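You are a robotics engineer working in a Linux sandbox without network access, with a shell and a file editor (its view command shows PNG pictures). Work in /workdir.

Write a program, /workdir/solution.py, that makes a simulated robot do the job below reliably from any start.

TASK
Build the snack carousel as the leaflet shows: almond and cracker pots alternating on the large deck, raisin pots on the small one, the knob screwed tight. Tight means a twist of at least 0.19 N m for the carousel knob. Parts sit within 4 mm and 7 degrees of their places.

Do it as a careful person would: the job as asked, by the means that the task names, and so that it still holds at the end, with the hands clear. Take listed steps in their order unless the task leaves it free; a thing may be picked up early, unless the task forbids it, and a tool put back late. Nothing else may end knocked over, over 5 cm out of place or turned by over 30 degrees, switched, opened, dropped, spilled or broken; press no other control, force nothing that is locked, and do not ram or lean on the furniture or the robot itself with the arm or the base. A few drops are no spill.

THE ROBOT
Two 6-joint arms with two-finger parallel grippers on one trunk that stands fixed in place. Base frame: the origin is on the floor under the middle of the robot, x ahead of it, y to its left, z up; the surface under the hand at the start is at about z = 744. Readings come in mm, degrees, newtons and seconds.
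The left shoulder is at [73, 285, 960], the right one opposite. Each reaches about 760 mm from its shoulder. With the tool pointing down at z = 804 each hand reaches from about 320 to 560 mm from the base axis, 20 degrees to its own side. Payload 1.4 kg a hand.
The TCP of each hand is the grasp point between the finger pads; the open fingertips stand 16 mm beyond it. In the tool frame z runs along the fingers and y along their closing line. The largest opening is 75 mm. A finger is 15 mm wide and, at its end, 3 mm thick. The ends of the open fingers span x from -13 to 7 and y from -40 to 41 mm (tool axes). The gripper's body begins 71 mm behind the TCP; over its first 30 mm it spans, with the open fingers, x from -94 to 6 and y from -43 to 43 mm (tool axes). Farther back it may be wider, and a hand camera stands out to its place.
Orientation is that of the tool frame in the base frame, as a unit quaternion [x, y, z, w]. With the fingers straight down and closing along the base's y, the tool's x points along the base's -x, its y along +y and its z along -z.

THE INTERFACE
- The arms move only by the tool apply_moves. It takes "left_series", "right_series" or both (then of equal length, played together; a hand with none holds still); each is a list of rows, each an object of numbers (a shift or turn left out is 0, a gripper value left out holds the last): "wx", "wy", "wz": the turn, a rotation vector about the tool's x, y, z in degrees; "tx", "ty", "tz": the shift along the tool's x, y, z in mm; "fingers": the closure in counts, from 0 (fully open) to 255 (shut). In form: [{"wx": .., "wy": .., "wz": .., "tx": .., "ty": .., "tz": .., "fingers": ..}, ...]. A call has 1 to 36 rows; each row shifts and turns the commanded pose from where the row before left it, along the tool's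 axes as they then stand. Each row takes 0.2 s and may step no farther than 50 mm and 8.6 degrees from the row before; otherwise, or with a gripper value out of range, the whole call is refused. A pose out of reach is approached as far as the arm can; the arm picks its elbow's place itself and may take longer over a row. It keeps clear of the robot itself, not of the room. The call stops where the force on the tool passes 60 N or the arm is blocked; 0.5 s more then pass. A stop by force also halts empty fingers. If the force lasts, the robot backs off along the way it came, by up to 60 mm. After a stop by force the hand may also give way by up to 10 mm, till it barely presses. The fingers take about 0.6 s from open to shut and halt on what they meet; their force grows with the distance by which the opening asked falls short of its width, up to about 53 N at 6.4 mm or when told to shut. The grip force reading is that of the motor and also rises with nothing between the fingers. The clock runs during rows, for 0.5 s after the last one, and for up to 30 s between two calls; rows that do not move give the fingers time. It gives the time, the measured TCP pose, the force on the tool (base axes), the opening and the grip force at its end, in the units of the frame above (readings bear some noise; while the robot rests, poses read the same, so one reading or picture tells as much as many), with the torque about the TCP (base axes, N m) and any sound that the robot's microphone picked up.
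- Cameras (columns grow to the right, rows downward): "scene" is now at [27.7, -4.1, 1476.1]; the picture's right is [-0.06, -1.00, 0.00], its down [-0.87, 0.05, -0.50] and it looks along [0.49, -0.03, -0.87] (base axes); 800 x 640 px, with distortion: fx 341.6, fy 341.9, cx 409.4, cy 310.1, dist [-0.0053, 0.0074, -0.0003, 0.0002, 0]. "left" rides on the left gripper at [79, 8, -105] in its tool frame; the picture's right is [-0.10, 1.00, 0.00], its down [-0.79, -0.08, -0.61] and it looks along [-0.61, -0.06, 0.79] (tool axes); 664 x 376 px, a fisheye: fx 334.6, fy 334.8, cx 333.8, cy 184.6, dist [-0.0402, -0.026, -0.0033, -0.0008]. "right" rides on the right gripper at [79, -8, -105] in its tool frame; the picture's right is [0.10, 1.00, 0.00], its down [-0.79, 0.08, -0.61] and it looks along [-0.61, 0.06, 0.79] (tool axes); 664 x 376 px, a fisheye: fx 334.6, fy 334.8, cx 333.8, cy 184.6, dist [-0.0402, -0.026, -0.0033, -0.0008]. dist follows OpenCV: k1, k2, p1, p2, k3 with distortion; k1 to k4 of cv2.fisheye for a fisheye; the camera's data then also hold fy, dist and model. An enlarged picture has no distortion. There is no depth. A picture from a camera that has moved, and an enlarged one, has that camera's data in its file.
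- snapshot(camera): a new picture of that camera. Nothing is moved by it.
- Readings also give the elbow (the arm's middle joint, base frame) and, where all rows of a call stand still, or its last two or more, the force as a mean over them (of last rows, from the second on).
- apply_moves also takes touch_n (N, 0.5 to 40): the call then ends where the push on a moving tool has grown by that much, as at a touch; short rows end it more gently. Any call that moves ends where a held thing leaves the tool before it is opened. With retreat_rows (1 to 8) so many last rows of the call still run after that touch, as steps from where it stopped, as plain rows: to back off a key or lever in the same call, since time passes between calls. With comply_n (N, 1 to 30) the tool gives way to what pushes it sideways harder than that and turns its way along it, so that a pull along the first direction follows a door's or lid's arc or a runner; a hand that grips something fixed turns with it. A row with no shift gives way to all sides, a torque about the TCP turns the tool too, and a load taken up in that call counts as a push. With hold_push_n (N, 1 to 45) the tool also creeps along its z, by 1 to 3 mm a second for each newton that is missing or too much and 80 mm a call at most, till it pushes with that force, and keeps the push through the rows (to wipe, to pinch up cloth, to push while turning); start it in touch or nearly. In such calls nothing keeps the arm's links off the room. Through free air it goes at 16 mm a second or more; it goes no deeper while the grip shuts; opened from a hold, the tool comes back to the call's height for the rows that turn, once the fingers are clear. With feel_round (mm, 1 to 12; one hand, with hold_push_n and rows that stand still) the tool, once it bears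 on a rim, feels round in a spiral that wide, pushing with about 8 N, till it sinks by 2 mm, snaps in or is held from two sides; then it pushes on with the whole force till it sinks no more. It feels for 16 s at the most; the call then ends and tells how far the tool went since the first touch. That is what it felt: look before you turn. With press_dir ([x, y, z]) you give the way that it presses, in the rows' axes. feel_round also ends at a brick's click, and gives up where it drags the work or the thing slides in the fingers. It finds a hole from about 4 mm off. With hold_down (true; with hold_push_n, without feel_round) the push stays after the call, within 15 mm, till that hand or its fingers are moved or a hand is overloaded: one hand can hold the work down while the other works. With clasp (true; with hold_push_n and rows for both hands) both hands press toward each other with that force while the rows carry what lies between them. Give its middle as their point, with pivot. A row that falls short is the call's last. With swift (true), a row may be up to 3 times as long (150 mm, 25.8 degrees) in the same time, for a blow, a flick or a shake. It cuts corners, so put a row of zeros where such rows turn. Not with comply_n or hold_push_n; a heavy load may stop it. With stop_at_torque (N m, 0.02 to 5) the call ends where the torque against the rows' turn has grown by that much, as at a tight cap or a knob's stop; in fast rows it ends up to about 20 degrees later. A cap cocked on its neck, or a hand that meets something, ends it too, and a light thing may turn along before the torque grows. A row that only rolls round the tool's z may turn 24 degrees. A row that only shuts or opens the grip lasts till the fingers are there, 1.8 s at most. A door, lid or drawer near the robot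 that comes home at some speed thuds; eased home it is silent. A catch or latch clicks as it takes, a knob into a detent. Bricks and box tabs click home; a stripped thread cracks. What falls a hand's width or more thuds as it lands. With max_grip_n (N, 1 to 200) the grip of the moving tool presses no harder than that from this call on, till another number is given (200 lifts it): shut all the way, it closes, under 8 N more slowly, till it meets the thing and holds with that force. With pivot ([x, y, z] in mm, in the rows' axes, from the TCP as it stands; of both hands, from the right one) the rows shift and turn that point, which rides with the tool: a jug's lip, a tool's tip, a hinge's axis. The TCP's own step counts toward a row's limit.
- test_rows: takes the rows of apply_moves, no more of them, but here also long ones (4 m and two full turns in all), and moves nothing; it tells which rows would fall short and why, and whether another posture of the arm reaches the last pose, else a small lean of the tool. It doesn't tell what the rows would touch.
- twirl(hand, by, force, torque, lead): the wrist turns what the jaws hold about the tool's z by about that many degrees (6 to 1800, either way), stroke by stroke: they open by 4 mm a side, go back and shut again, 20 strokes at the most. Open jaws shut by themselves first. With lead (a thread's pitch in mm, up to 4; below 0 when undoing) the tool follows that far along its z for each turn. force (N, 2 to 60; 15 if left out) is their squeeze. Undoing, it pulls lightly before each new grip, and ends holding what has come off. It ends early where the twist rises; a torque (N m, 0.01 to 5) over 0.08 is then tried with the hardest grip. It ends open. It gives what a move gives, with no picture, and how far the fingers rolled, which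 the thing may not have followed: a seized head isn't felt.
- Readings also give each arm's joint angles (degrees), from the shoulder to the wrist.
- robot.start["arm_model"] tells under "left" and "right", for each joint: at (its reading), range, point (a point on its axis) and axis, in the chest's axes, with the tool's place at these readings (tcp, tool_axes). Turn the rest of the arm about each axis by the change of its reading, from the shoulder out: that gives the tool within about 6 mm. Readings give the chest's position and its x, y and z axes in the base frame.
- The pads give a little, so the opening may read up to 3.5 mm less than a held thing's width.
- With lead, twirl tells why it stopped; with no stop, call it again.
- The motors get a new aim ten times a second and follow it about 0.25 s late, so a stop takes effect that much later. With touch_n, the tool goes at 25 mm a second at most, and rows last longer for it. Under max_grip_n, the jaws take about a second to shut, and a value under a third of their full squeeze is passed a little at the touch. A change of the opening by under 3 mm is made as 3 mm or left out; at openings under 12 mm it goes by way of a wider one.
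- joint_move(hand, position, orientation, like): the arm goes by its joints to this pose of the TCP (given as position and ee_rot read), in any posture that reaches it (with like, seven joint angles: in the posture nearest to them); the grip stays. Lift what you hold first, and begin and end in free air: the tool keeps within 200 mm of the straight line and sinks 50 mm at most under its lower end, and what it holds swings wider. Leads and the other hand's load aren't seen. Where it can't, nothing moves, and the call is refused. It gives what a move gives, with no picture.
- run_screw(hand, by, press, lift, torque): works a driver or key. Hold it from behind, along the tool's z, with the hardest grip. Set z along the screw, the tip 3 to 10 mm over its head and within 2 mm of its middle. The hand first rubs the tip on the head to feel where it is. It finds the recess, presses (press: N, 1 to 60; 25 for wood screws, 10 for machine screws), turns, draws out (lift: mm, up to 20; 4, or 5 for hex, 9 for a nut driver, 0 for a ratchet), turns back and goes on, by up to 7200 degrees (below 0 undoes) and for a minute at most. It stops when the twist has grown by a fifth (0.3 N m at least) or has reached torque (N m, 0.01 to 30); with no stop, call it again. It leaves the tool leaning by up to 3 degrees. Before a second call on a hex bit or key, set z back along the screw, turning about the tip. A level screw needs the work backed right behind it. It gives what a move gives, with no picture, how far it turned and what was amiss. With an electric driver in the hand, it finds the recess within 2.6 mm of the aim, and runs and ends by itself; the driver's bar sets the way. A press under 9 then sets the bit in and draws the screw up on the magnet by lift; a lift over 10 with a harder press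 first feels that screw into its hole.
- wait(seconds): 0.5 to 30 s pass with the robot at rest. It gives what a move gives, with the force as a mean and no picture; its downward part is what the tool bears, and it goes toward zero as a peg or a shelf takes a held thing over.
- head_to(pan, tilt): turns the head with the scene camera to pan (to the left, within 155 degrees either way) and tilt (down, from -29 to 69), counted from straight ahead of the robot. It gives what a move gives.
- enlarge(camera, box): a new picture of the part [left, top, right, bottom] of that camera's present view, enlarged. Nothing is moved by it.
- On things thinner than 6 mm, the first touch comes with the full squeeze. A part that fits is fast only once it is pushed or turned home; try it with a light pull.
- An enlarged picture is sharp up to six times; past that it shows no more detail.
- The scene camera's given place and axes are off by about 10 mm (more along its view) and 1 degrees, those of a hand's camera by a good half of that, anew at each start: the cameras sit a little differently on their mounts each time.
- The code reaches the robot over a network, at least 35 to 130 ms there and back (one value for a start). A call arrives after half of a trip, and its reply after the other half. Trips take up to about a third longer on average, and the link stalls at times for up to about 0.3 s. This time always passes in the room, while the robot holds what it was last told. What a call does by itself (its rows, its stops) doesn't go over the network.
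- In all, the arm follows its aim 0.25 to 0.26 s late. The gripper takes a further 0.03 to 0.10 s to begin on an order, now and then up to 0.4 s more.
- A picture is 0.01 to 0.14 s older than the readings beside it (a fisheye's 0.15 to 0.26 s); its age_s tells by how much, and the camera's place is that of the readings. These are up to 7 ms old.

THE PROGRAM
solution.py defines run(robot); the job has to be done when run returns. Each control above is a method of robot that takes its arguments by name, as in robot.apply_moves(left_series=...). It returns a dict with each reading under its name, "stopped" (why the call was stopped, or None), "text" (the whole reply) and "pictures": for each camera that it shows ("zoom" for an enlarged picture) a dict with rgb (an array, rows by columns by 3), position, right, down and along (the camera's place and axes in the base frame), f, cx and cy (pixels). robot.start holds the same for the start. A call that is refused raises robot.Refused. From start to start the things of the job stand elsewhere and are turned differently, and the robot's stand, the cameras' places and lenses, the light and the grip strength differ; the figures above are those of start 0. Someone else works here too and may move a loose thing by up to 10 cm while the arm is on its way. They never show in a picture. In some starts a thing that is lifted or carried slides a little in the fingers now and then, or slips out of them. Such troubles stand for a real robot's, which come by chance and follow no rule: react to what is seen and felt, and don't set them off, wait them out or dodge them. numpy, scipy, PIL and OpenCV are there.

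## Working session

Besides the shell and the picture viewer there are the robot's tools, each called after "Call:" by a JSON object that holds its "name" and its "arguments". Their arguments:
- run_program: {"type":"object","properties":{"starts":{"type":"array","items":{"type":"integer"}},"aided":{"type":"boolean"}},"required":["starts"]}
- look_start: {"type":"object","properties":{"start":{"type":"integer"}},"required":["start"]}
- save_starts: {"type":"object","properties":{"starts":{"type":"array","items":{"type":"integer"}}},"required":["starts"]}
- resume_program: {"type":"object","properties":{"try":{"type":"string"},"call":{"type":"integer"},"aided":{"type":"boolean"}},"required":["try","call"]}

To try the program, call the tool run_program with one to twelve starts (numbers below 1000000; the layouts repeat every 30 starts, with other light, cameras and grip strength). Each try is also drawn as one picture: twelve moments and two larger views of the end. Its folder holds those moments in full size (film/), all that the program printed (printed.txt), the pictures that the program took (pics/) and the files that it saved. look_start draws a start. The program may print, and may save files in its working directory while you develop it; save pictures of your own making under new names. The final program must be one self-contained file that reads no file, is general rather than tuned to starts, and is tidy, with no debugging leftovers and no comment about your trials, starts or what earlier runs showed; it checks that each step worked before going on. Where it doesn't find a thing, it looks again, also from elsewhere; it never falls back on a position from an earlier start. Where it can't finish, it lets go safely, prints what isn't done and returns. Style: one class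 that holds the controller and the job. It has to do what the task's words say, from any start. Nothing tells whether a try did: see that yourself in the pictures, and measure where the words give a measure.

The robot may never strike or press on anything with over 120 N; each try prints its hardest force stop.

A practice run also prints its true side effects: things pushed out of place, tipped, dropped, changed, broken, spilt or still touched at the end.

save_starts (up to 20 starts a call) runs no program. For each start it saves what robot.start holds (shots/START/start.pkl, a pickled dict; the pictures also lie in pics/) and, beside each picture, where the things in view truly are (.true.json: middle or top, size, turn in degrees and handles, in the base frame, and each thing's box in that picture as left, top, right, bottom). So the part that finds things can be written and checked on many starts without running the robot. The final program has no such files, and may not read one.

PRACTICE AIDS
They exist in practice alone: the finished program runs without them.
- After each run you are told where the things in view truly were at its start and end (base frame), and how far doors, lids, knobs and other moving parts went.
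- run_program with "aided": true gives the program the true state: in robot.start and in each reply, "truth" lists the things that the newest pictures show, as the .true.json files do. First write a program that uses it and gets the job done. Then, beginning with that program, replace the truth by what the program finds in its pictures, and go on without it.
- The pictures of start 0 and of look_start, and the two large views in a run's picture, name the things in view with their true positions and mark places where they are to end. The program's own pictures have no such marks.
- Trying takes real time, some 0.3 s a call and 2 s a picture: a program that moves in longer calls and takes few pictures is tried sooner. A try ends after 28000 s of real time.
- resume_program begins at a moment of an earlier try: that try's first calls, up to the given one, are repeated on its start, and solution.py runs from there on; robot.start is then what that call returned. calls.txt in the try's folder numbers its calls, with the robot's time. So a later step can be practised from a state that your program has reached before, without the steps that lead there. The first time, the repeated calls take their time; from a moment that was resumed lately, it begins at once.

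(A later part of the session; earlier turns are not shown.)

```bash
cd /workdir && sed -n 520,700p src/w_job.py; cat src/g_room.py
```

```text
        self.let_go(arm, UP)
        self.confirm(arm, pot, lambda: scene.ring_seat(deck, ring))

    def turned(self, tool, degrees):
        """The tool's pose turned clockwise about the post."""
        return turn_about(self.scene.foot.top, spin(-UP, degrees)) @ tool

    def twist(self, arm, tool, degrees, pace, **options):
        self.steer(arm, paced(self.turned(tool, np.linspace(0, degrees, 2 + int(abs(degrees) / 2))), 10, pace), **options)

    def start_knob(self):
        """Sets the knob on the stud and gives it a first turn."""
        scene, foot = self.scene, self.scene.foot
        arm = self.holder or self.fetch(scene.next_seat("knob"), LEAD_IN)
        rim = shifted(self.hover(arm, foot, scene.next_seat("knob"), LEAD_IN)[0], LEAD_IN * UP)
        beside_the_hole = self.peck(arm, rim, 5.5 * rim[:3, 1])
        if self.insert(arm, rim, 0.6 * LEAD_IN - beside_the_hole[2], 1.5 * PECKS) is None:
            raise Trouble("the knob did not go onto the stud")
        knob, start = arm.carried, arm.tool
        grip, degrees = longest_stroke(arm, self.room(), knob, inverse(arm.held.pose)[None])
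        back = wrapped(turn_of((knob.pose @ grip @ inverse(start))[:3, :3])[2])
        print('   first', back, degrees)  #D
        if degrees > 0:
            self.twist(arm, shifted(start, -3 * UP), -back, 6, touching=True)
            self.twist(arm, shifted(knob.pose @ grip, -6 * UP), degrees, 6, touching=True)
        print('   sank', arm.carried.top - knob.top, arm.torque, arm.force)  #D
        knob.pose = frame(pos=[*foot.top[:2], arm.carried.pose[2, 3]])
        scene.stack.append(knob)
        scene.estimate.enter(knob, [0.5, 0.5, 1.5, 2, 2, 0])
        scene.estimate.loosen_together(scene.carousel, 3, 0)
        self.let_go(arm, UP)

    def find_knob(self, arm):
        """Measures anew where the knob is on the post; turning it may shift the whole carousel."""
        scene, knob, view = self.scene, self.scene.stack[-1], self.hand_view(arm)
        for shift in 0.7, 8:
            scene.estimate.loosen(knob, [0, 0, shift / 2, 0.2, 0.2, 0])
            scene.estimate.loosen_together(scene.carousel, shift, 0)
            before = knob.top  #D
            if scene.estimate.observe(view, scene.stack[-3:], scene.parts, search=True):
                print('   knob', view.n, '%.2f' % support([Edges.of(view, knob, 3, scene.parts)]), knob.top - before, 'gap %.1f' % scene.knob_gap)  #D
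                return
        scene.drop(knob)
        raise Trouble("the knob is not on the post")

    def wrench(self, arm, tool):
        """Turns the gripped knob on little by little. Gives how far, and the twist that it then holds against."""
        self.steer(arm, [tool] * 8, touching=True, press=HOLD_DOWN)
        twists = [0, 0]
        for degrees in range(2, 17, 2):
            self.steer(arm, [self.turned(tool, degrees)], touching=True, press=HOLD_DOWN)
            twists.append(arm.torque[2])
            if np.mean(twists[-3:]) > 2 * TIGHT + TWIST_DOUBT:
                break
        print('      wrench', np.array(twists[2:]) * 100, difference(arm.tool, self.turned(tool, degrees)))  #D
        return degrees, np.mean(twists[-3:]) - TWIST_DOUBT

    def stroke(self, arm, tool, degrees):
        """Grips the knob, turns it until it resists, and lets go. Gives how far it turned, and whether it is tight."""
        knob, twist = self.scene.stack[-1], 0
        press, pace = (HOLD_DOWN, 4) if self.scene.knob_gap < 5 else (6, 7)
        self.set_fingers(arm, 0, 5, max_grip_n=50)
        if not arm.spans(knob):
            raise Trouble("the fingers missed the knob")
        self.steer(arm, [tool] * (1 + press // 3), touching=True, press=press)
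        try:
            self.twist(arm, tool, degrees, pace, touching=True, press=press, stop_at_torque=0.18 + press / 150)
        except Trouble:
            degrees = -turn_of((arm.tool @ inverse(tool))[:3, :3])[2]
            more, twist = self.wrench(arm, self.turned(tool, degrees))
            degrees += more
        print('   stroke gap %.1f turned %.0f' % (self.scene.knob_gap, degrees), difference(arm.tool, self.turned(tool, degrees)), (arm.torque * 100), arm.force)  #D
        self.steer(arm, [self.turned(tool, degrees)] * int(1 - arm.load / 0.3), touching=True)
        self.set_fingers(arm, opening_for(knob, 9))
        knob.pose = shifted(knob.pose, -degrees / 360 * PITCH * UP)
        return degrees, twist > TIGHT

    def tighten_knob(self):
        scene, knob = self.scene, self.scene.stack[-1]
        room = Room([part for part in scene.parts if part is not knob], scene.furniture)
        grips = np.array([grip_on(knob, lean, *HOLDS["knob"][0][:2]) for lean in range(-70, 31, 5)])
        arm, (grip, degrees) = max(((arm, longest_stroke(arm, room, knob, grips)) for arm in self.arms), key=lambda way: way[1][1])
        print('   strokes', arm.side, degrees, angle_between(grip[:3, 2], -UP))  #D

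        def tool(turned):
            return frame(spin(UP, -turned), knob.pose[:3, 3]) @ grip

        self.park(but=arm)
        self.come_to(arm, tool(degrees), way_out(tool(degrees)), 25, opening_for(knob, 9))
        self.find_knob(arm)
        self.glide(arm, tool(degrees), 6)
        turned, tight = degrees, False
        for count in range(int(3600 / degrees)):
            if count % 3 == 0:
                self.find_knob(arm)
            self.twist(arm, tool(turned), -turned, 7.3)
            if count % 3 != 2:
                self.find_knob(arm)
            self.settle(arm, tool(0), 1.0, 1)
            turned, tight = self.stroke(arm, tool(0), degrees)
            if tight:
                break
        self.find_knob(arm)
        self.glide(arm, self.staging(arm, arm.tool, way_out(arm.tool), 25))
        if not tight or scene.knob_gap > 6:
            raise Trouble("the knob jams above its seat" if tight else "the knob does not get tight")

    # ---- the whole job

    def next_step(self):
        """Adds the next part to the carousel. Tells whether the carousel is finished with that."""
        kind = self.scene.next_kind
        if kind == "pot":
            self.place_pot()
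        elif kind == "knob":
            self.start_knob()
        elif kind:
            self.thread(kind)
        else:
            self.tighten_knob()
        return not kind

    def withdraw(self, keep_hold=False):
        """After a mishap: sets down what is held, unless it is to be kept, and gets the empty hands clear."""
        for arm in self.arms:
            if arm.held and not arm.spans(arm.held):
                self.scene.last_seen[arm.held.kind] = arm.tool[:3, 3]
                arm.held, arm.load = None, 0
            if norm(arm.joints - PARKED) > 12:
                if not arm.held:
                    self.set_fingers(arm, arm.width + 11)
                self.glide(arm, self.staging(arm, arm.tool, UP, 20))
        self.park(but=self.holder)
        if self.holder and not keep_hold:
            self.put_away(self.holder)
            self.park()

    def report(self, finished):
        """Prints what is not done."""
        scene = self.scene
        undone = [f"put on the {kind}" for kind in ORDER[len(scene.carousel) - 1 if scene else 0:]]
        if finished:
            self.park()
            undone = [f"check the {part.kind}, which is not seen at its place" for part in scene.lost(self.head_view(), scene.pots)]
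        else:
            undone.append("screw the knob tight")
        print("Not done: " + ", ".join(undone) if undone else "The carousel is built and its knob is tight.")

    def build(self):
        for pan, tilt in (0, 57), (4, 52), (-4, 61):
            with attempting("finding the parts"):
                self.survey(pan, tilt)
                break
        finished, failures = False, 0
        while self.scene and not finished and failures < 8:
            print('STEP', self.scene.next_kind, failures, 'call', len(self.robot.log) - 1, 't', self.robot.t); self.robot.keep(self)  #D
            failures += 1
            with attempting(self.scene.next_kind or "tightening"):
                if failures > 1 or self.scene.missing():
                    self.withdraw(keep_hold=failures % 2 == 0)
                    if not self.holder:
                        self.look_again()
                finished, failures = self.next_step(), 0
        for _ in range(0 if finished or not self.scene else 3):
            with attempting("letting go"):
                self.withdraw()
        with attempting("the last look"):
            self.report(finished)


class Furniture:
    """The table's frame (at the foot, x toward the back), with the wall, the leaflet and the parts' board as boxes."""

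    LEAFLET, LEAFLET_LEAN = (424, 300), 33
    BOARD_SIZE, PEGS = (210, 390), [(-70, 76, BOARD), (-70, -2, BOARD)]

    def __init__(self, view, foot):
        self.view, self.origin = view, foot.pose[:3, 3]
        rgb = cv2.GaussianBlur((view.rgb / view.white).astype(np.float32), (0, 0), 1.5)
        rgb[view.blocked > 0] = np.nan
        paper, warmth = rgb.min(2), (rgb[..., 0] - rgb[..., 2]) / (rgb.sum(2) + 0.1)
        turn, back = self.line(paper, 0, np.arange(85, 220), np.arange(-170, 170, 4))
        (width, height), ys, margin = self.LEAFLET, np.arange(-120, 120), -back - np.arange(2, 12)
        right, left = (self.rises(paper, turn + 90, ys + end * width / 2, margin) for end in (-1, 1))
        leaflet = self.frame(turn) @ frame(spin([0, 1, 0], self.LEAFLET_LEAN), [back, ys[np.argmax(right - left)], 0])
        turn, self.wall = self.line(warmth, 90, np.arange(-700, -560), np.arange(-190, 280, 4))
        turn, fronts = turn - 90, np.arange(-175, -225, -1)
        steps = norm(self.rises(rgb, turn, fronts, np.arange(-400, 400, 4)))
        self.front = fronts[np.argmax(steps > 0.5 * steps.max())] + 3
        self.pose = self.frame(turn)
        self.table = self.pose @ frame(pos=[self.front + 890, 0, -400]), np.array([900, 900, 400])
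        self.board = self.find_board(turn, np.array([*self.BOARD_SIZE, 2 * BOARD]) * foot.scale / 2)
        self.pegs = [(self.board[0] @ frame(pos=np.multiply(peg, foot.scale)), np.array([4, 4, 8])) for peg in self.PEGS]
        self.boxes = [(leaflet @ frame(pos=[40, 0, height / 2]), np.array([40, width / 2, height / 2])),
                      (self.pose @ frame(pos=[0, self.wall - 200, 0]), np.array([900, 200, 900])),
                      (self.pose @ frame(pos=[520, 0, 0]), np.array([200, 900, 900]))]

    def frame(self, turn):
        return frame(spin(UP, turn), self.origin)

    def sheet(self, image, turn, xs, ys, height=0):
        """The picture's values on a grid that is turned about the foot."""
        points = np.stack(np.broadcast_arrays(xs[:, None], ys, height), -1)
        return sample(image, self.view.project(carry(self.frame(turn), points)))

    def rises(self, image, turn, xs, ys):
        return np.nansum(self.sheet(image, turn, xs + 3, ys) - self.sheet(image, turn, xs - 3, ys), 1)

    def line(self, image, turn, xs, ys):
        """Turn and place of the line across which the picture's values rise most."""
        turns = turn + np.arange(-16, 16, 0.5)
        rises = np.array([self.rises(image, turn, xs, ys) for turn in turns])
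        return turns[rises.max(1).argmax()], xs[rises.max(0).argmax()]

    def find_board(self, table_turn, half):
        xs, ys = np.arange(-260, 260, 2), np.arange(-640, -20, 2)
        border = np.zeros(half[:2].round().astype(int) + 1)
        border[[0, -1]], border[:, [0, -1]] = 1, -1
        grain, best = cv2.GaussianBlur(self.view.grain, (0, 0), 2), []
        for turn in table_turn + np.arange(-12, 12, 0.5):
            normal = self.view.project(self.origin + spin(UP, turn)[:, 0]) - self.view.project(self.origin)
            crosswise = self.sheet(grain, turn, xs, ys, half[2]) @ doubled(unit(normal))
            match = cv2.filter2D(crosswise, -1, border, borderType=cv2.BORDER_CONSTANT)
            best.append((match.max(), turn, xs[match.max(1).argmax()], ys[match.max(0).argmax()]))
        _, turn, x, y = max(best)
        return self.frame(turn) @ frame(pos=[x, y, 0]), half

    def chance(self, points):
        """How readily a part is believed to be at these points: not off the table, less so by the leaflet."""
        over = carry(inverse(self.pose), points)[..., 0] > self.front - 60
        gaps = np.array([box_distance(box, points) for box in self.boxes])
        return (over & (gaps.min(0) > -3)) * np.clip(gaps[0] / 60, 0.5, 1)

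    def level(self, point):
        return TABLE + self.board[1][2] * (box_distance(self.board, point * [1, 1, 0] + TABLE * UP) < 0)


SURE = 0.87
LEAD_IN = 4.3  # How far the knob goes onto the stud before its thread begins.
ORDER = ["bearing", "large deck", *["pot"] * 6, "long spacer", "small deck", *["pot"] * 3, "short spacer", "collar", "knob"]
COUNTS = {"large deck": 1, "small deck": 1, "raisin pot": 3, "cracker pot": 3, "almond pot": 3,
          "bearing": 1, "long spacer": 1, "short spacer": 1, "knob": 1, "collar": 1}


class Trouble(Exception):
    """A step did not work."""


class Scene:
    """What is known of the table: the parts, the furniture, and the filter that ties them to arms and cameras."""

    def __init__(self, view):
        self.head = view.carrier = Head(view.pose)
        finder = Finder([view], [], lambda points: np.abs(points[..., 1]) < 300)
        self.stack, self.pots = list(finder.find(models_of("foot", np.arange(0.86, 1.18, 0.02), [TABLE]), 1, 0.55, 0.45)), []
        if not self.stack:
            raise Trouble("the foot is not in sight")
        self.foot, self.last_seen = self.stack[0], {}
        self.estimate, self.furniture = Estimate(self.foot.scale), Furniture(view, self.foot)
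        finder.chance = self.furniture.chance
        self.loose = [deck for kind in DECKS for deck in finder.find(models_of(kind, [self.scale], self.levels[1:]), 1, 0.65, 0.5)]
        self.restart([], [view])
        for kind in POTS[::-1]:
            for pot in finder.find(models_of(kind, [self.scale], self.levels, True), 3, 0.88, 0.88):
                sight = pot.top - view.eye
                pot.pose = shifted(pot.pose, sight * (self.furniture.level(pot.middle) - pot.lowest) / sight[2])
                self.loose.append(pot)
                self.estimate.enter(pot, [40, 40, 3, 4, 4, 0])
        self.observe(view)

    @property
    def scale(self):
        return self.estimate.scale

    @property
    def levels(self):
        return TABLE + np.array([0, BOARD * self.scale])

    @property
    def carousel(self):
        return [*self.stack, *self.pots]

    @property
    def parts(self):
        return [*self.stack, *self.pots, *self.loose]

    def enter(self, part, shift):
        """Takes a loose part into the filter; one that stands flat on table or board is held to that."""
        spread = np.array([shift, shift, 3, 4, 4, 4], float)
        if part.tilt < 5:
            part.pose = turn_about(part.on_axis(part.drums[0, 3]), aligning(part.axis, UP)) @ part.pose
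            spread[3:] = 0, 0, 5 * (part.kind in DECKS)
            on_its_board = part.kind in DECKS and part.kind not in self.last_seen
            miss = min(self.levels[int(on_its_board):] - part.lowest, key=abs)
            if abs(miss) < 3.5 or on_its_board:
                part.pose, spread[2] = shifted(part.pose, miss * UP), 0.1
        self.estimate.enter(part, spread)

    def drop(self, part):
        next(group for group in (self.loose, self.pots, self.stack) if part in group).remove(part)
        self.estimate.forget(part)
        self.last_seen[part.kind] = part.middle

    def restart(self, arms, views):
        """Goes through the views afresh, beginning from what is now believed."""
        self.estimate.enter(self.estimate, [4])
        self.estimate.enter(self.head, Head.SPREAD)
        for arm in arms:
            self.estimate.enter(arm, Arm.SPREAD)
        for part in self.parts:
            self.enter(part, 40)
        return [self.observe(view, reaches=(5, 3, 2, 2)) for view in views]

    def observe(self, view, carried=(), **options):
        if view.carrier is not self.head:
            self.estimate.loosen(view.carrier, Arm.WANDER)
        return self.estimate.observe(view, self.parts, [*self.parts, *carried], **options)

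    def missing(self):
        return {kind: lack for kind, count in COUNTS.items() if (lack := count - sum(part.kind == kind for part in self.parts))}

    def lost(self, view, parts):
        """Those of these parts that the view should show but does not."""
        found = [(part, Edges.of(view, part, 3, self.parts)) for part in parts]
        return [part for part, edges in found if edges.share_in_view > 0.7 and edges.trust.sum() > 15 and support([edges]) < 0.25]

    def follow_carousel(self, view):
        """Finds the carousel anew in a view from overhead, if it is not where it was."""
        def fit():
            return support([Edges.of(view, part, 3, self.parts) for part in self.carousel])

        for shift in 10, 50, 50:
            if fit() < 0.4:
                self.estimate.loosen_together(self.carousel, shift, shift / 3)
                self.estimate.observe(view, self.carousel, self.parts, (5, 3, 2, 2), search=True)

    def perches(self):
        """The radius and the heights of each floor of the carousel that a stray part may lie on."""
        decks = [part for part in self.stack if part.kind in DECKS]
        return [(deck.radius, deck.pose[2, 3] + deck.drums[2, 2:4]) for deck in decks] or [
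            (self.foot.radius, TABLE + self.foot.drums[:1, 3])]

    def search_post(self, finder):
        """Looks whether the part that belongs on the post next, and was lost by it, has ended up at its seat."""
        kind = self.next_kind
        if kind in self.missing() and kind in self.last_seen and norm((self.last_seen[kind] - self.foot.top)[:2]) < 20:
            seat = self.next_seat(kind)
            moves = frame(spin(UP, AROUND[:16])) if kind in DECKS else frame(pos=-UP * np.arange(9 if kind == "knob" else 1)[:, None])
            fits = [fit_part(seat.at(seat.pose @ move), finder.views, [1, 1, 1, 1, 1, 5], (3, 2), self.parts) for move in moves]
            ratings = [finder.rate(part, finder.views)[0] for part in fits]
            print('  on post', kind, max(ratings))  #D
            if max(ratings) > 0.72:
                self.stack.append(part := fits[np.argmax(ratings)])
                self.estimate.enter(part, [0.5, 0.5, 0.5, 0.5, 0.5, 2 * (kind in DECKS)])
                finder.known.append(part)

    def search(self, views):
        """Looks for the missing parts in these views, of which the first is from overhead. Gives the doubtful finds."""
        for view in views:
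            view.pose = view.carrier.camera(view)[0]
            match_white(view, views[0])
        finder, ratings, foot = Finder(views, self.parts, None), {}, self.foot
        self.search_post(finder)
        for least, kind in itertools.product((SURE, 0.72, 0.6), COUNTS):
            floors = [(self.furniture.chance, self.furniture.level, [], self.levels)]
            if kind in self.last_seen and norm((self.last_seen[kind] - foot.top)[:2]) < 170:
                floors += [(lambda points, reach=radius + 25: norm((points - foot.top)[..., :2]) < reach, None, self.stack, levels)
                           for radius, levels in self.perches()]
            for finder.chance, finder.level, finder.bases, levels in floors:
                if kind in self.missing():
                    found = finder.find(models_of(kind, [self.scale], levels), self.missing()[kind], SURE, least)
                    self.loose += found
                    ratings |= found
        for part in ratings:
            self.enter(part, 2)
        return [part for part, rating in ratings.items() if rating < SURE]

    def stops(self, kind):
        """Poses, upright and lying, in which a part can be set down at a few free and handy spots."""
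        model, furniture = Part(kind, np.eye(4), self.scale), self.furniture
        reach = max(model.radius, model.height / 2)
        points = level_grid(TABLE + 15, 10).reshape(-1, 3)
        x, y, _ = carry(inverse(furniture.pose), points).T
        flat = np.abs(box_distance((furniture.board[0], furniture.board[1] + 500 * UP), points)) > reach + 8
        gaps = np.min([*(part.distance(points) for part in self.loose), *(box_distance(box, points) - 30 for box in furniture.boxes),
                       *(2 * box_distance(peg, points) - reach for peg in furniture.pegs),
                       2 * (norm(points - self.foot.pose[:3, 3]) - self.sweep) - reach], 0) - reach
        side = y > 200 if kind in DECKS else y < 60
        merit = np.where(flat & side & (gaps > 15) & (x > furniture.front + reach + 18), np.minimum(gaps, 50), -np.inf)
        stops = []
        for handy in ([440, 300],) if kind in DECKS else ([440, -270], [340, -200], [350, 0]):
            best = np.argmax(merit - norm(points[:, :2] - handy) / 4)
            if np.isfinite(merit[best]):
                lying = range(0, 360, 45) if model.height > model.radius and not stops else ()
                for rot in np.eye(3), *(spin(UP, turn) @ spin([0, 1, 0], 90) for turn in lying):
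                    stop = Part.around(kind, points[best], rot[:, 2], self.scale)
                    stops.append(stop.at(shifted(stop.pose, (furniture.level(points[best]) - stop.lowest) * UP)))
                merit[norm(points - points[best]) < 50] = -np.inf
        return stops

    @property
    def sweep(self):
        """How far from the post the table has to be clear for the large deck."""
        return DRUMS["large deck"][0, 4] * self.scale + 14

    def in_the_sweep(self):
        return [part for part in self.loose if part.kind not in DECKS
                and norm((np.vstack(list(part.rims())) - self.foot.top)[:, :2]).min() < self.sweep]

    @property
    def next_kind(self):
        """What the leaflet has next; None once all parts are on."""
        return [*ORDER, None][len(self.carousel) - 1]

    def next_seat(self, kind):
        """Where the next part on the post belongs; for the knob, where its thread begins."""
        foot, below = self.foot, self.stack[-1]
        top = foot.top - LEAD_IN * UP if kind == "knob" else foot.on_axis(foot.drums[0, 3]) if below is foot else below.top
        return Part(kind, frame(pos=[*foot.pose[:2, 3], top[2]]), self.scale)

    @property
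    def knob_gap(self):
        """How far the knob on the stud is above the post's shoulder."""
        return self.stack[-1].pose[2, 3] - self.foot.on_axis(self.foot.drums[1, 3])[2]

    def riders(self, deck):
        """A deck and the pots on it."""
        return [deck, *(pot for pot in self.pots if (pot.kind == "raisin pot") == (deck.kind == "small deck"))]

    def free_rings(self, deck):
        return [ring for ring in range(len(deck.drums) - 2)
                if all(norm(pot.middle - self.ring_seat(deck, ring).middle) > 25 for pot in self.pots)]

    def ring_seat(self, deck, ring):
        """Where the pot in one of a deck's rings belongs."""
        x, y, z = deck.drums[2 + ring, :3]
        return Part(POTS[2 if deck.kind == "small deck" else ring % 2], frame(pos=carry(deck.pose, [x, y, z])), self.scale)
```

```bash
cd /workdir && cat src/a_kin.py src/f_find.py
```

```text
import contextlib
import copy
import itertools
from functools import cached_property, lru_cache

import cv2
import numpy as np
from scipy import ndimage, optimize
from scipy.spatial.distance import cdist
from scipy.spatial.transform import Rotation

UP = np.array([0.0, 0.0, 1.0])
TABLE = 740.0  # The world frame is laid so that the table top has this height; arms and cameras are fitted to it.

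# ---------------------------------------------------------------- geometry


def unit(v):
    v = np.asarray(v, float)
    return v / np.maximum(np.linalg.norm(v, axis=-1, keepdims=True), 1e-12)


def norm(v):
    return np.linalg.norm(v, axis=-1)


def frame(rot=np.eye(3), pos=np.zeros(3)):
    """4x4 poses from rotation matrices and positions."""
    pose = np.zeros(np.broadcast_shapes(np.shape(rot)[:-2], np.shape(pos)[:-1]) + (4, 4))
    pose[..., :3, :3], pose[..., :3, 3], pose[..., 3, 3] = rot, pos, 1
    return pose


def inverse(pose):
    return frame(pose[:3, :3].T, -pose[:3, :3].T @ pose[:3, 3])


def carry(pose, points):
    """Points taken through a pose, or through each of many poses."""
    return np.asarray(points) @ np.swapaxes(pose[..., :3, :3], -1, -2) + (
        pose[:3, 3] if pose.ndim == 2 else pose[..., None, :3, 3])


def rotation(turn):
    """Rotation matrices from rotation vectors in degrees."""
    return Rotation.from_rotvec(np.radians(turn).reshape(-1, 3)).as_matrix().reshape(np.shape(turn) + (3,))


def spin(axis, degrees):
    return rotation(unit(axis) * np.asarray(degrees, float)[..., None])


def turn_of(rot):
    """Rotation vector in degrees."""
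    return np.degrees(Rotation.from_matrix(rot).as_rotvec())


def turn_about(point, rot):
    return frame(rot, point - rot @ point)


def shifted(pose, by):
    return frame(pose[..., :3, :3], pose[..., :3, 3] + by)


def nudge(about, values):
    """The motion that turns about a point by a rotation vector (degrees) and then shifts."""
    return shifted(turn_about(about, rotation(values[3:6])), values[:3])


def difference(pose, other):
    """Shift and turn that lead from the other pose to this one."""
    return np.concatenate([pose[..., :3, 3] - other[:3, 3], turn_of(pose[..., :3, :3] @ other[:3, :3].T)], -1)


def angle_between(a, b):
    return np.degrees(np.arccos(np.clip(np.sum(unit(a) * unit(b), -1), -1, 1)))


def aligning(a, b):
    """The shortest rotation that takes direction a to direction b."""
    axis = np.cross(unit(a), unit(b))
    if norm(axis) < 1e-9:
        return np.eye(3) if np.dot(a, b) > 0 else spin(across(a)[0], 180)
    return spin(axis, angle_between(a, b))


def across(axis):
    """Two unit vectors square to the axis and to each other."""
    first = unit(np.cross([0, 1.0, 0] if abs(axis[1]) < 0.9 else [0, 0, 1.0], axis))
    return first, np.cross(axis, first)


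def blend(a, b, share):
    turn = Rotation.from_matrix(a[:3, :3].T @ b[:3, :3]).as_rotvec()
    return frame(a[:3, :3] @ Rotation.from_rotvec(turn * share).as_matrix(),
                 a[:3, 3] + share * (b[:3, 3] - a[:3, 3]))


def line_of_poses(a, b, step, step_degrees):
    count = max(norm(b[:3, 3] - a[:3, 3]) / step,
                norm(turn_of(a[:3, :3].T @ b[:3, :3])) / step_degrees)
    count = max(1, int(np.ceil(count - 1e-6)))
    return [blend(a, b, (i + 1) / count) for i in range(count)]


# -------------------------------------------------------------------- arms


class Kinematics:
    """Closed-form kinematics of one arm. Joints: yaw, shoulder, elbow, wrist pitch, wrist yaw, roll."""

    def __init__(self, side, model, chest):
        point, axis = np.array(model["point"]) + chest, np.array(model["axis"])
        self.sign = 1.0 if side == "right" else -1.0
        self.limits = np.delete(np.array(model["range"]), 2, axis=0)
        self.base = np.append(point[0, :2], point[1, 2])
        self.shoulder = norm(point[1] - self.base)
        self.upper = norm(point[3] - point[1])
        self.fore = norm(point[4] - point[3])
        self.bend = np.radians(model["at"][3] - angle_between(point[3] - point[1], point[4] - point[3]))
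        wrist = point[5] + axis[5] * np.dot(point[6] - point[5], axis[5])
        self.link = norm(wrist - point[4])
        self.wrist_in_tool = np.array(model["tool_axes"]) @ (wrist - chest - model["tcp"])

    def solve(self, poses):
        """Joint angles for many poses, and how far the elbow is from being stretched (degrees)."""
        rot, z = poses[:, :3, :3], poses[:, :3, 2]
        wrist = poses[:, :3, 3] + rot @ self.wrist_in_tool
        yaw = np.arctan2(wrist[:, 1] - self.base[1], wrist[:, 0] - self.base[0])
        out = np.stack([np.cos(yaw), np.sin(yaw), 0 * yaw], 1)
        side = np.cross(UP, out)
        sideways = np.sum(z * side, 1)
        link = unit(z - sideways[:, None] * side)
        pitch = np.arctan2(np.sum(link * out, 1), link[:, 2]) % (2 * np.pi)
        knuckle = wrist - self.link * link - self.base
        ahead, high = np.sum(knuckle * out, 1) - self.shoulder, knuckle[:, 2]
        cosine = (ahead ** 2 + high ** 2 - self.upper ** 2 - self.fore ** 2) / (2 * self.upper * self.fore)
        fold = np.arccos(np.clip(cosine, -1, 0.94))
        lift = np.arctan2(ahead, high) - np.arctan2(self.fore * np.sin(fold), self.upper + self.fore * np.cos(fold))
        rest_x = np.cross(side, link)
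        roll = np.arctan2(np.sum(np.cross(rest_x, rot[:, :, 0]) * z, 1), np.sum(rest_x * rot[:, :, 0], 1))
        joints = np.stack([self.sign * yaw, lift, fold + self.bend, pitch - lift - fold - self.bend,
                           np.pi / 2 - self.sign * np.arcsin(np.clip(sideways, -1, 1)), self.sign * roll], 1)
        return np.degrees(joints), np.degrees(fold) - 200 * np.maximum(cosine - 0.94, 0)

    def chain(self, joints):
        """Tool poses for many joint angles, and the places of shoulder, elbow, knuckle, wrist and the wrist's motor."""
        yaw, lift, fold, pitch, swing, roll = np.radians(joints).T[..., None]
        out = np.hstack([np.cos(yaw), self.sign * np.sin(yaw), 0 * yaw])
        side = np.cross(UP, out)

        def ray(angle):
            return np.sin(angle) * out + np.cos(angle) * UP

        link = ray(lift + fold + pitch)
        rest_x = np.cross(side, link)
        steps = [self.shoulder * out, self.upper * ray(lift), self.fore * ray(lift + fold - self.bend), self.link * link, -68 * rest_x]
        places = self.base + np.cumsum(np.stack(steps, 1), 1)
        z = np.sin(swing) * link + self.sign * np.cos(swing) * side
        x = np.cos(roll) * rest_x + self.sign * np.sin(roll) * np.cross(z, rest_x)
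        rot = np.stack([x, np.cross(z, x), z], 2)
        return frame(rot, places[:, 3] - rot @ self.wrist_in_tool), places

    def torques(self, joints, load):
        """What the weight of the links and of a load (kg) puts on the four middle joints, in N m."""
        poses, places = self.chain(joints)
        shoulder, elbow, knuckle, wrist, _ = places.transpose(1, 0, 2)
        x, _, z, tip = poses[:, :3].transpose(2, 0, 1)
        side = unit(np.cross(UP, shoulder - self.base))
        masses = [(1.3, (shoulder + elbow) / 2), (1.0, (elbow + knuckle) / 2), (0.4, 0.3 * knuckle + 0.7 * wrist),
                  (1.1, wrist + 64 * z + 6 * x), (load, tip)]
        levers = np.stack([sum(mass * (place - places[:, i]) for mass, place in masses[i:]) for i in range(4)], 1)
        axes = np.stack([side, side, side, self.sign * unit(np.cross(side, z))], 1)
        return np.sum(np.cross(levers, -0.00981 * UP) * axes, 2)


class Arm:
    """What one arm reads and was told, with a model of how far it truly is from that.

    The model's values: shift and turn of the arm's base, joint offsets, sag per torque, play of the
    first joint, and shift and turn of the camera on its mount."""

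    TYPICAL = np.r_[0, 0, 0, 0, -0.9, 0, 0, 0, 0.7, 0, 0, 0, 0.06, -0.1, 0.97, 1.35, -0.12, np.zeros(6)]
    SPREAD = np.r_[[15] * 3, [0.7] * 3, [1] * 3, [2.5] * 3, 0.1, 0.15, 0.4, 0.5, 0.06, [0.7] * 3, [0.2] * 3]
    WANDER = np.r_[np.zeros(6), [0.04] * 3, [0.08] * 3, np.zeros(11)]
    FRICTION = np.array([0.14, 0.3, 0.1, 0.07, 0.12, 0.17])  # Degrees by which each joint stops short.
    GIVE = np.array([0.716, 0.716, 5.73, 5.73])  # Degrees by which the four middle joints yield to 1 N m of a load.

    def __init__(self, side, start):
        self.side = side
        self.kinematics = Kinematics(side, start["arm_model"][side], np.array(start["chest position"]))
        self.errors = self.TYPICAL.copy()
        self.angles, self.held = None, None
        self.slack = self.lead = self.bias = self.load = self.drift = 0.0
        self.read(start)
        self.command = self.reading
        self.mount = inverse(self.reading) @ View(start["pictures"][side]).pose

    def read(self, reply):
        self.reading = frame(Rotation.from_quat(reply[self.side + "_ee_rot"]).as_matrix(), reply[self.side + "_position"])
        self.width = reply[self.side + "_width"]
        self.torque = np.array(reply[self.side + "_wrist_torque"])
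        self.force = np.array(reply[self.side + "_ft_force"])
        angles = np.delete(reply[self.side + "_joint angles"], 2)
        # The angles come rounded; the tool's pose gives the finer digits.
        poses = self.kinematics.chain(angles + 0.1 * np.eye(7, 6, -1))[0]
        weights = np.array([1, 1, 1, 0.6, 0.6, 0.6])
        slopes = difference(poses[1:], poses[0]) / 0.1 * weights
        angles += np.linalg.solve(slopes @ slopes.T + 3 * np.eye(6), slopes @ (difference(self.reading, poses[0]) * weights))
        if self.angles is not None:
            self.slack = np.clip(self.slack + (angles[0] - self.angles[0]) / 0.11, -1, 1)
        self.angles = angles

    def adjust(self, change):
        self.errors = self.errors + change

    def deviation(self, joints, errors, slack):
        """How far the true joint angles lie from the read ones."""
        sag = errors[..., 12:16] * self.kinematics.torques(joints, self.load)
        return errors[..., 6:12] + np.column_stack([errors[..., 16] * slack + 0 * sag[:, 0], sag, 0 * sag[:, 0]])

    def cameras(self, angles, slack, errors):
        """True poses of the hand's camera at these readings, for many values of the model."""
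        joints = angles + errors[:, 6:12]
        tools = self.kinematics.chain(angles + self.deviation(joints, errors, slack))[0]
        bases = shifted(turn_about(self.kinematics.base, rotation(errors[:, 3:6])), errors[:, :3])
        return bases @ tools @ frame(rotation(errors[:, 20:]) @ self.mount[:3, :3], self.mount[:3, 3] + errors[:, 17:20])

    def camera(self, view):
        """The true pose of the camera for a view, and its slopes by the model's values."""
        poses = self.cameras(view.angles, view.slack, self.errors + 0.01 * np.eye(24, 23, -1))
        return poses[0], difference(poses[1:], poses[0]).T / 0.01

    @property
    def base(self):
        return nudge(self.kinematics.base, self.errors[:6])

    @property
    def lens(self):
        """The camera's true pose in the tool frame."""
        return nudge(self.mount[:3, 3], self.errors[17:]) @ self.mount

    @property
    def joints(self):
        return self.angles + self.deviation(self.angles[None] + self.errors[6:12], self.errors, self.slack)[0]

    @property
    def tool(self):
        return self.chain(self.joints[None])[0][0]

    @property
    def carried(self):
        """The held part as it is in the room."""
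        return self.held.at(self.tool @ self.held.pose)

    def spans(self, part):
        """Whether the fingers stand as far apart as this part is wide."""
        return abs(self.width + 1 - part.girth) < 4

    def chain(self, joints):
        poses, places = self.kinematics.chain(joints)
        return self.base @ poses, carry(self.base, places)

    def solve(self, poses):
        """True joint angles for true tool poses, and the room left to the nearest limit (degrees)."""
        joints, fold = self.kinematics.solve(inverse(self.base) @ poses)
        low, high = self.kinematics.limits.T
        offsets = self.errors[6:12]
        room = np.minimum(joints - low - np.maximum(offsets, 0), high + np.minimum(offsets, 0) - joints).min(1)
        return joints, np.minimum(room - 2, (fold - 22) / 2)

    def commands(self, tools, press=0):
        """The poses to ask for so that the tool truly goes through these, pressing down with so many newtons,
        and the angles to expect at the end."""
        aim, asked, rate = self.angles, [], 0.3 if press or self.load < 0 else 0.09
        for joints in self.solve(np.array(tools))[0][:, None]:
            self.load += np.clip((self.held.mass if self.held else 0) - press / 9.81 - self.load, -rate, rate)
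            last, aim = aim, (joints - self.deviation(joints, self.errors, self.slack))[0]
            self.lead = np.clip(self.lead + 4 * (aim - last), -self.FRICTION, self.FRICTION)
            give = self.GIVE * (self.kinematics.torques(joints, self.load) - self.kinematics.torques(joints, 0))[0]
            asked.append(aim + self.lead + self.bias - np.pad(give, 1))
        return self.kinematics.chain(np.clip(asked, *(self.kinematics.limits + [0.5, -0.5]).T))[0], aim


# ----------------------------------------------------------------- finding

AREA = np.array([[220, -740], [840, 700]], float)  # The part of the table that is searched.
BOARD = 9.0
# Colours against white: log brightness, and red - green and green - blue as shares of the sum; then their spreads.
WHITE = (-0.1, 0.01, 0.01), (0.35, 0.03, 0.035)
BRASS = (-0.85, 0.12, 0.33), (0.4, 0.07, 0.1)
WALNUT = (-0.8, 0.16, 0.15), (0.35, 0.08, 0.1)
COLOURS = {  # Of a part's first drum, and of its last if that differs.
    "almond pot": [((-1.0, 0.22, 0.14), (0.35, 0.09, 0.1)), ((-1.0, 0.18, 0.15), (0.4, 0.07, 0.08))],
    "cracker pot": [((-0.3, 0.04, 0.29), (0.35, 0.055, 0.09)), ((-0.8, 0.14, 0.23), (0.45, 0.07, 0.1))],
    "raisin pot": [((-0.6, 0.11, -0.18), (0.4, 0.06, 0.08)), ((-1.35, 0.11, 0.08), (0.4, 0.06, 0.08))],
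    "bearing": [((-0.4, 0.01, 0.01), (0.35, 0.035, 0.04)), BRASS],
    "knob": [WALNUT, BRASS], "collar": [BRASS], "large deck": [WALNUT], "small deck": [WALNUT],
    "foot": [WHITE], "long spacer": [WHITE], "short spacer": [WHITE],
}
POT_RESTS = {0: 0, 17: 0.03, 42: 0.08, 67: 0.08, 90: 0.04, 180: 0.15}
RESTS = {**dict.fromkeys(POTS, POT_RESTS), "knob": {0: 0, 68: 0.08, 180: 0}, "bearing": {0: 0, 17: 0.04},
         "collar": {0: 0, 22: 0.04, 34: 0.04}, "long spacer": {0: 0, 28: 0.08, 90: 0.02}, "short spacer": {0: 0, 28: 0.05, 90: 0.02}}


def overhead(pictures, detail=1.4):
    """One picture, looking straight down, from several that were taken from one place."""
    tiles = [View(picture) for picture in pictures]
    eye = tiles[0].eye
    rows, columns = ((AREA[1] - AREA[0]) * detail).astype(int)
    cy, cx = (AREA[1] - eye[:2]) * detail
    view = View(dict(rgb=np.zeros((rows, columns, 3), np.float32), position=eye, right=[0, -1, 0], down=[-1, 0, 0],
                     along=-UP, f=(eye[2] - TABLE) * detail, cx=cx, cy=cy))
    corners = np.float32([[0.3, 0.2], [0.7, 0.2], [0.3, 0.8], [0.7, 0.8]] * view.size)
    view.blocked[:] = 1
    for tile in tiles:
        warp = cv2.getPerspectiveTransform(np.float32(tile.project(view.at_height(corners, TABLE))), corners)
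        rgb, blocked = (cv2.warpPerspective(image, warp, view.size, borderValue=255) for image in (tile.rgb, tile.blocked))
        shown = blocked == 0
        shared = shown & (view.blocked == 0)
        gain = view.rgb[shared].mean(0, float) / rgb[shared].mean(0) if shared.any() else 1
        view.rgb[shown], view.blocked[shown] = gain * rgb[shown], 0
    view.blocked = cv2.dilate(view.blocked, np.ones((9, 9)))
    middle = view.rgb[::2, np.abs(AREA[1, 1] - np.arange(columns) / detail) < 250].reshape(-1, 3)
    view.white = np.median(middle[middle[:, 2] >= np.percentile(middle[:, 2], 95)], 0)
    return view


def level_grid(height, step=4):
    """Points all over the searched area at one height."""
    return np.mgrid[AREA[0, 0]:AREA[1, 0]:step, AREA[0, 1]:AREA[1, 1]:step, height:height + 1].T[0]


def match_white(view, other):
    """Gives a view its white from one that has it, by the points of the table that both show."""
    points = level_grid(TABLE + BOARD / 2, 10)
    points = points[view.shows(points) & other.shows(points)][None]
    own, known = (sample(v.rgb, v.project(points))[0] + 1.0 for v in (view, other))
    view.white = other.white * np.median(own / known, 0)


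def likeness(view, colour):
    """For every other pixel, how likely it has this colour rather than one that is common in the picture."""
    if not hasattr(view, "shades"):
        rgb = cv2.GaussianBlur(np.float32(view.rgb), (0, 0), 1.2)[::2, ::2] / np.float32(view.white) + 0.02
        total = rgb.sum(2)
        view.shades = np.dstack([np.log(total / 3), -np.diff(rgb) / total[..., None]])
        cell = np.array([0.08, 0.015, 0.02])
        bins = tuple(np.clip((view.shades - [-3, -0.3, -0.4]) / cell, 0, 63).astype(int).transpose(2, 0, 1))
        counts = np.zeros((64, 64, 64))
        np.add.at(counts, tuple(index[view.blocked[::2, ::2] == 0][::2] for index in bins), 1)
        view.commonness = (ndimage.gaussian_filter(counts, (2.5, 1, 1)) / counts.sum() / cell.prod()).astype(np.float32)[bins]
    middle, spread = np.array(colour, np.float32)
    density = 80 * np.exp(-0.5 * np.square(view.shades - middle) @ spread ** -2)
    return density / (density + view.commonness + 6)


def models_of(kind, scales, levels, upright=False):
    """The part in every way that it may rest at these heights, each with a handicap for how seldom it does so."""
    models = []
    for (tilt, handicap), scale in itertools.product({0: 0}.items() if upright else RESTS.get(kind, {0: 0}).items(), scales):
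        flat = tilt % 180 == 0
        turns = np.arange(0, 360 / (len(DRUMS[kind]) - 2), 5) if kind in DECKS else [0] if flat else np.arange(0, 360, 30 if tilt > 60 else 45)
        for turn, level in itertools.product(turns, levels[:1] if tilt % 90 else levels):
            part = Part(kind, frame(spin(UP, turn) @ spin([0, 1, 0], tilt)), scale)
            models.append((part.at(shifted(part.pose, (level - part.lowest) * UP)), handicap))
    return models


class Finder:
    """Looks for parts in several views, the first from overhead: colours tell where to try, edges decide."""

    def __init__(self, views, known, chance, level=None):
        self.views, self.known, self.chance, self.level = views, list(known), chance, level
        self.bases = []  # Known parts that others may lie on.
        self.grains = {view: cv2.GaussianBlur(view.grain, (0, 0), 2.1)[::2, ::2].copy() for view in views}
        self.likeness = lru_cache(2 * len(views))(likeness)

    def like(self, view, colour, pixels):
        return sample(self.likeness(view, colour), pixels / 2)

    def seeds(self, models):
        """Places at which the colour or the round top of the part's first drum stands out, the best first."""
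        model, above = models[0][0], self.views[0]
        points = np.stack([level_grid(height) for height in {8 * round(part.core[2] / 8) for part, _ in models}])
        votes, voters = np.zeros((2, *points.shape[:-1]))
        for view in self.views[::-1]:
            free = np.ones(view.blocked.shape, np.float32)
            for part in set(self.known) - set(self.bases):
                for corners in part.rims():
                    cv2.fillConvexPoly(free, cv2.convexHull(view.project(corners).astype(np.int32)), 0)
            pixels = view.project(points)
            weights = view.shows(points) * sample(cv2.erode(free, np.ones((7, 7))), pixels)
            votes += weights * self.like(view, COLOURS[model.kind][0], pixels)
            voters += weights
        near, wide = (ndimage.gaussian_filter(votes / (voters + 0.5), np.array([0, k, k]) * model.radius / 4) for k in (0.45, 1.2))
        radius = model.radius * above.focal[0] / (above.eye[2] - model.core[2])
        offsets = np.mgrid[-int(radius) - 4:radius + 4, -int(radius) - 4:radius + 4].T
        circle = np.abs(norm(offsets) - radius) < 2.5
        roundness = sum(cv2.filter2D(above.grain[..., i], -1, doubled(unit(offsets))[..., i] * circle / circle.sum()) for i in (0, 1))
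        merit = near - wide + weights * np.sqrt(near) * sample(cv2.dilate(roundness, np.ones((7, 7))), pixels)
        chance = self.chance(points)
        merit = np.where(chance > 0, merit * chance, -1)
        while merit.max() > -1:
            seed = points.reshape(-1, 3)[merit.argmax()]
            yield seed
            merit[norm(np.cross(points - seed, unit(seed - above.eye))) < np.clip(1.3 * model.radius, 20, 60)] = -1

    def rate(self, part, views, shifts=np.zeros((1, 3))):
        """How well edges and colours agree with the part at each of these shifts."""
        total, weight = np.zeros(len(shifts)), 0.3
        for view in views:
            edges = Edges.of(view, part, 0, self.known, 5)
            if len(edges.points) < 6:
                continue
            moves = np.tensordot(shifts, edges.flow, (1, 1))
            pixels = edges.pixels + moves
            grain = sample(self.grains[view], pixels / 2) if len(shifts) > 1 else sample(view.grain, pixels)
            agreement = np.average(np.einsum("spk,pk->sp", grain, doubled(edges.normals)), 1, edges.trust)
            drums = part.drums[edges.drums]
            cores = carry(part.pose, np.column_stack([drums[:, :2], drums[:, 2:4].mean(1)]))
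            inner = view.project(0.75 * edges.points + 0.25 * cores) + moves
            first, last = (self.like(view, COLOURS[part.kind][i], inner) for i in (0, -1))
            colour = np.average(np.where(edges.drums < len(part.drums) - 1, first, last), 1, np.sqrt(edges.trust))
            total += edges.share_in_view * (agreement + 0.5 * colour)
            weight += edges.share_in_view
        return total / weight

    def fits_in(self, part, shifts=0):
        """How readily the part is believed to be there, and at that height."""
        chance = np.minimum(self.chance(part.top + shifts), self.chance(part.on_axis(0) + shifts)) > 0
        return chance * (1 - 0.2 * (abs(self.level(part.middle + shifts) - part.lowest) > 5)
                         if self.level and abs((part.tilt + 45) % 90 - 45) < 5 else 1)

    def best_near(self, seed, models):
        """The rating and the best fit of any of these models whose first drum lies near the seed."""
        above = self.views[0]
        around = seed + np.mgrid[-20:21:20, -20:21:20, -20:21:20].reshape(3, -1).T
        views = [above, *sorted(self.views[1:], key=lambda view: -view.shows(around).mean() / norm(view.eye - seed))[:4]]
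        shifts = np.mgrid[-42:43:3, -42:43:3, :1].reshape(3, -1).T
        shifts = shifts[norm(shifts) < models[0][0].radius + 3]
        tried, fits = [], []
        for model, handicap in models:
            part = model.at(shifted(model.pose, above.at_height(above.project(seed), model.core[2]) - model.core))
            ratings = self.rate(part, views, shifts) * self.fits_in(part, shifts)
            tried.append((ratings.max() - handicap, part.at(shifted(part.pose, shifts[ratings.argmax()])), handicap))
        for _, part, handicap in sorted(tried, key=lambda entry: -entry[0])[:4]:
            part = fit_part(part, views, [8, 8, 3, 10, 10, 10] if handicap else [8, 8, 1, 0, 0, 10], (5, 3, 2, 2), self.known)
            whole = np.all(self.chance(0.8 * np.vstack(list(part.rims())) + 0.2 * part.middle) > 0)
            fits.append((self.rate(part, views)[0] * self.fits_in(part) * whole - handicap, part))
        return max(fits, key=lambda entry: entry[0])

    def find(self, models, count, sure, least):
        """Up to so many parts that look like one of the models, with their ratings."""
        found, fits = {}, []

        def accept(bar):
            for rating, part in sorted(fits, key=lambda entry: -entry[0]):
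                apart = all(other.distance(part.middle) > 0.3 * min(part.radius, part.height) for other in self.known)
                if rating > bar and apart and len(found) < count:
                    found[part] = rating
                    self.known.append(part)

        for seed in itertools.islice(self.seeds(models), count + 9):
            fits.append(self.best_near(seed, models))
            accept(sure)
            if len(found) == count:
                break
        accept(least)
        print('  find', models[0][0].kind, ' '.join('%.2f/%d%s' % (r, p.tilt, '*' * (p in found)) for r, p in fits if r > 0.5))  #D
        return found
```

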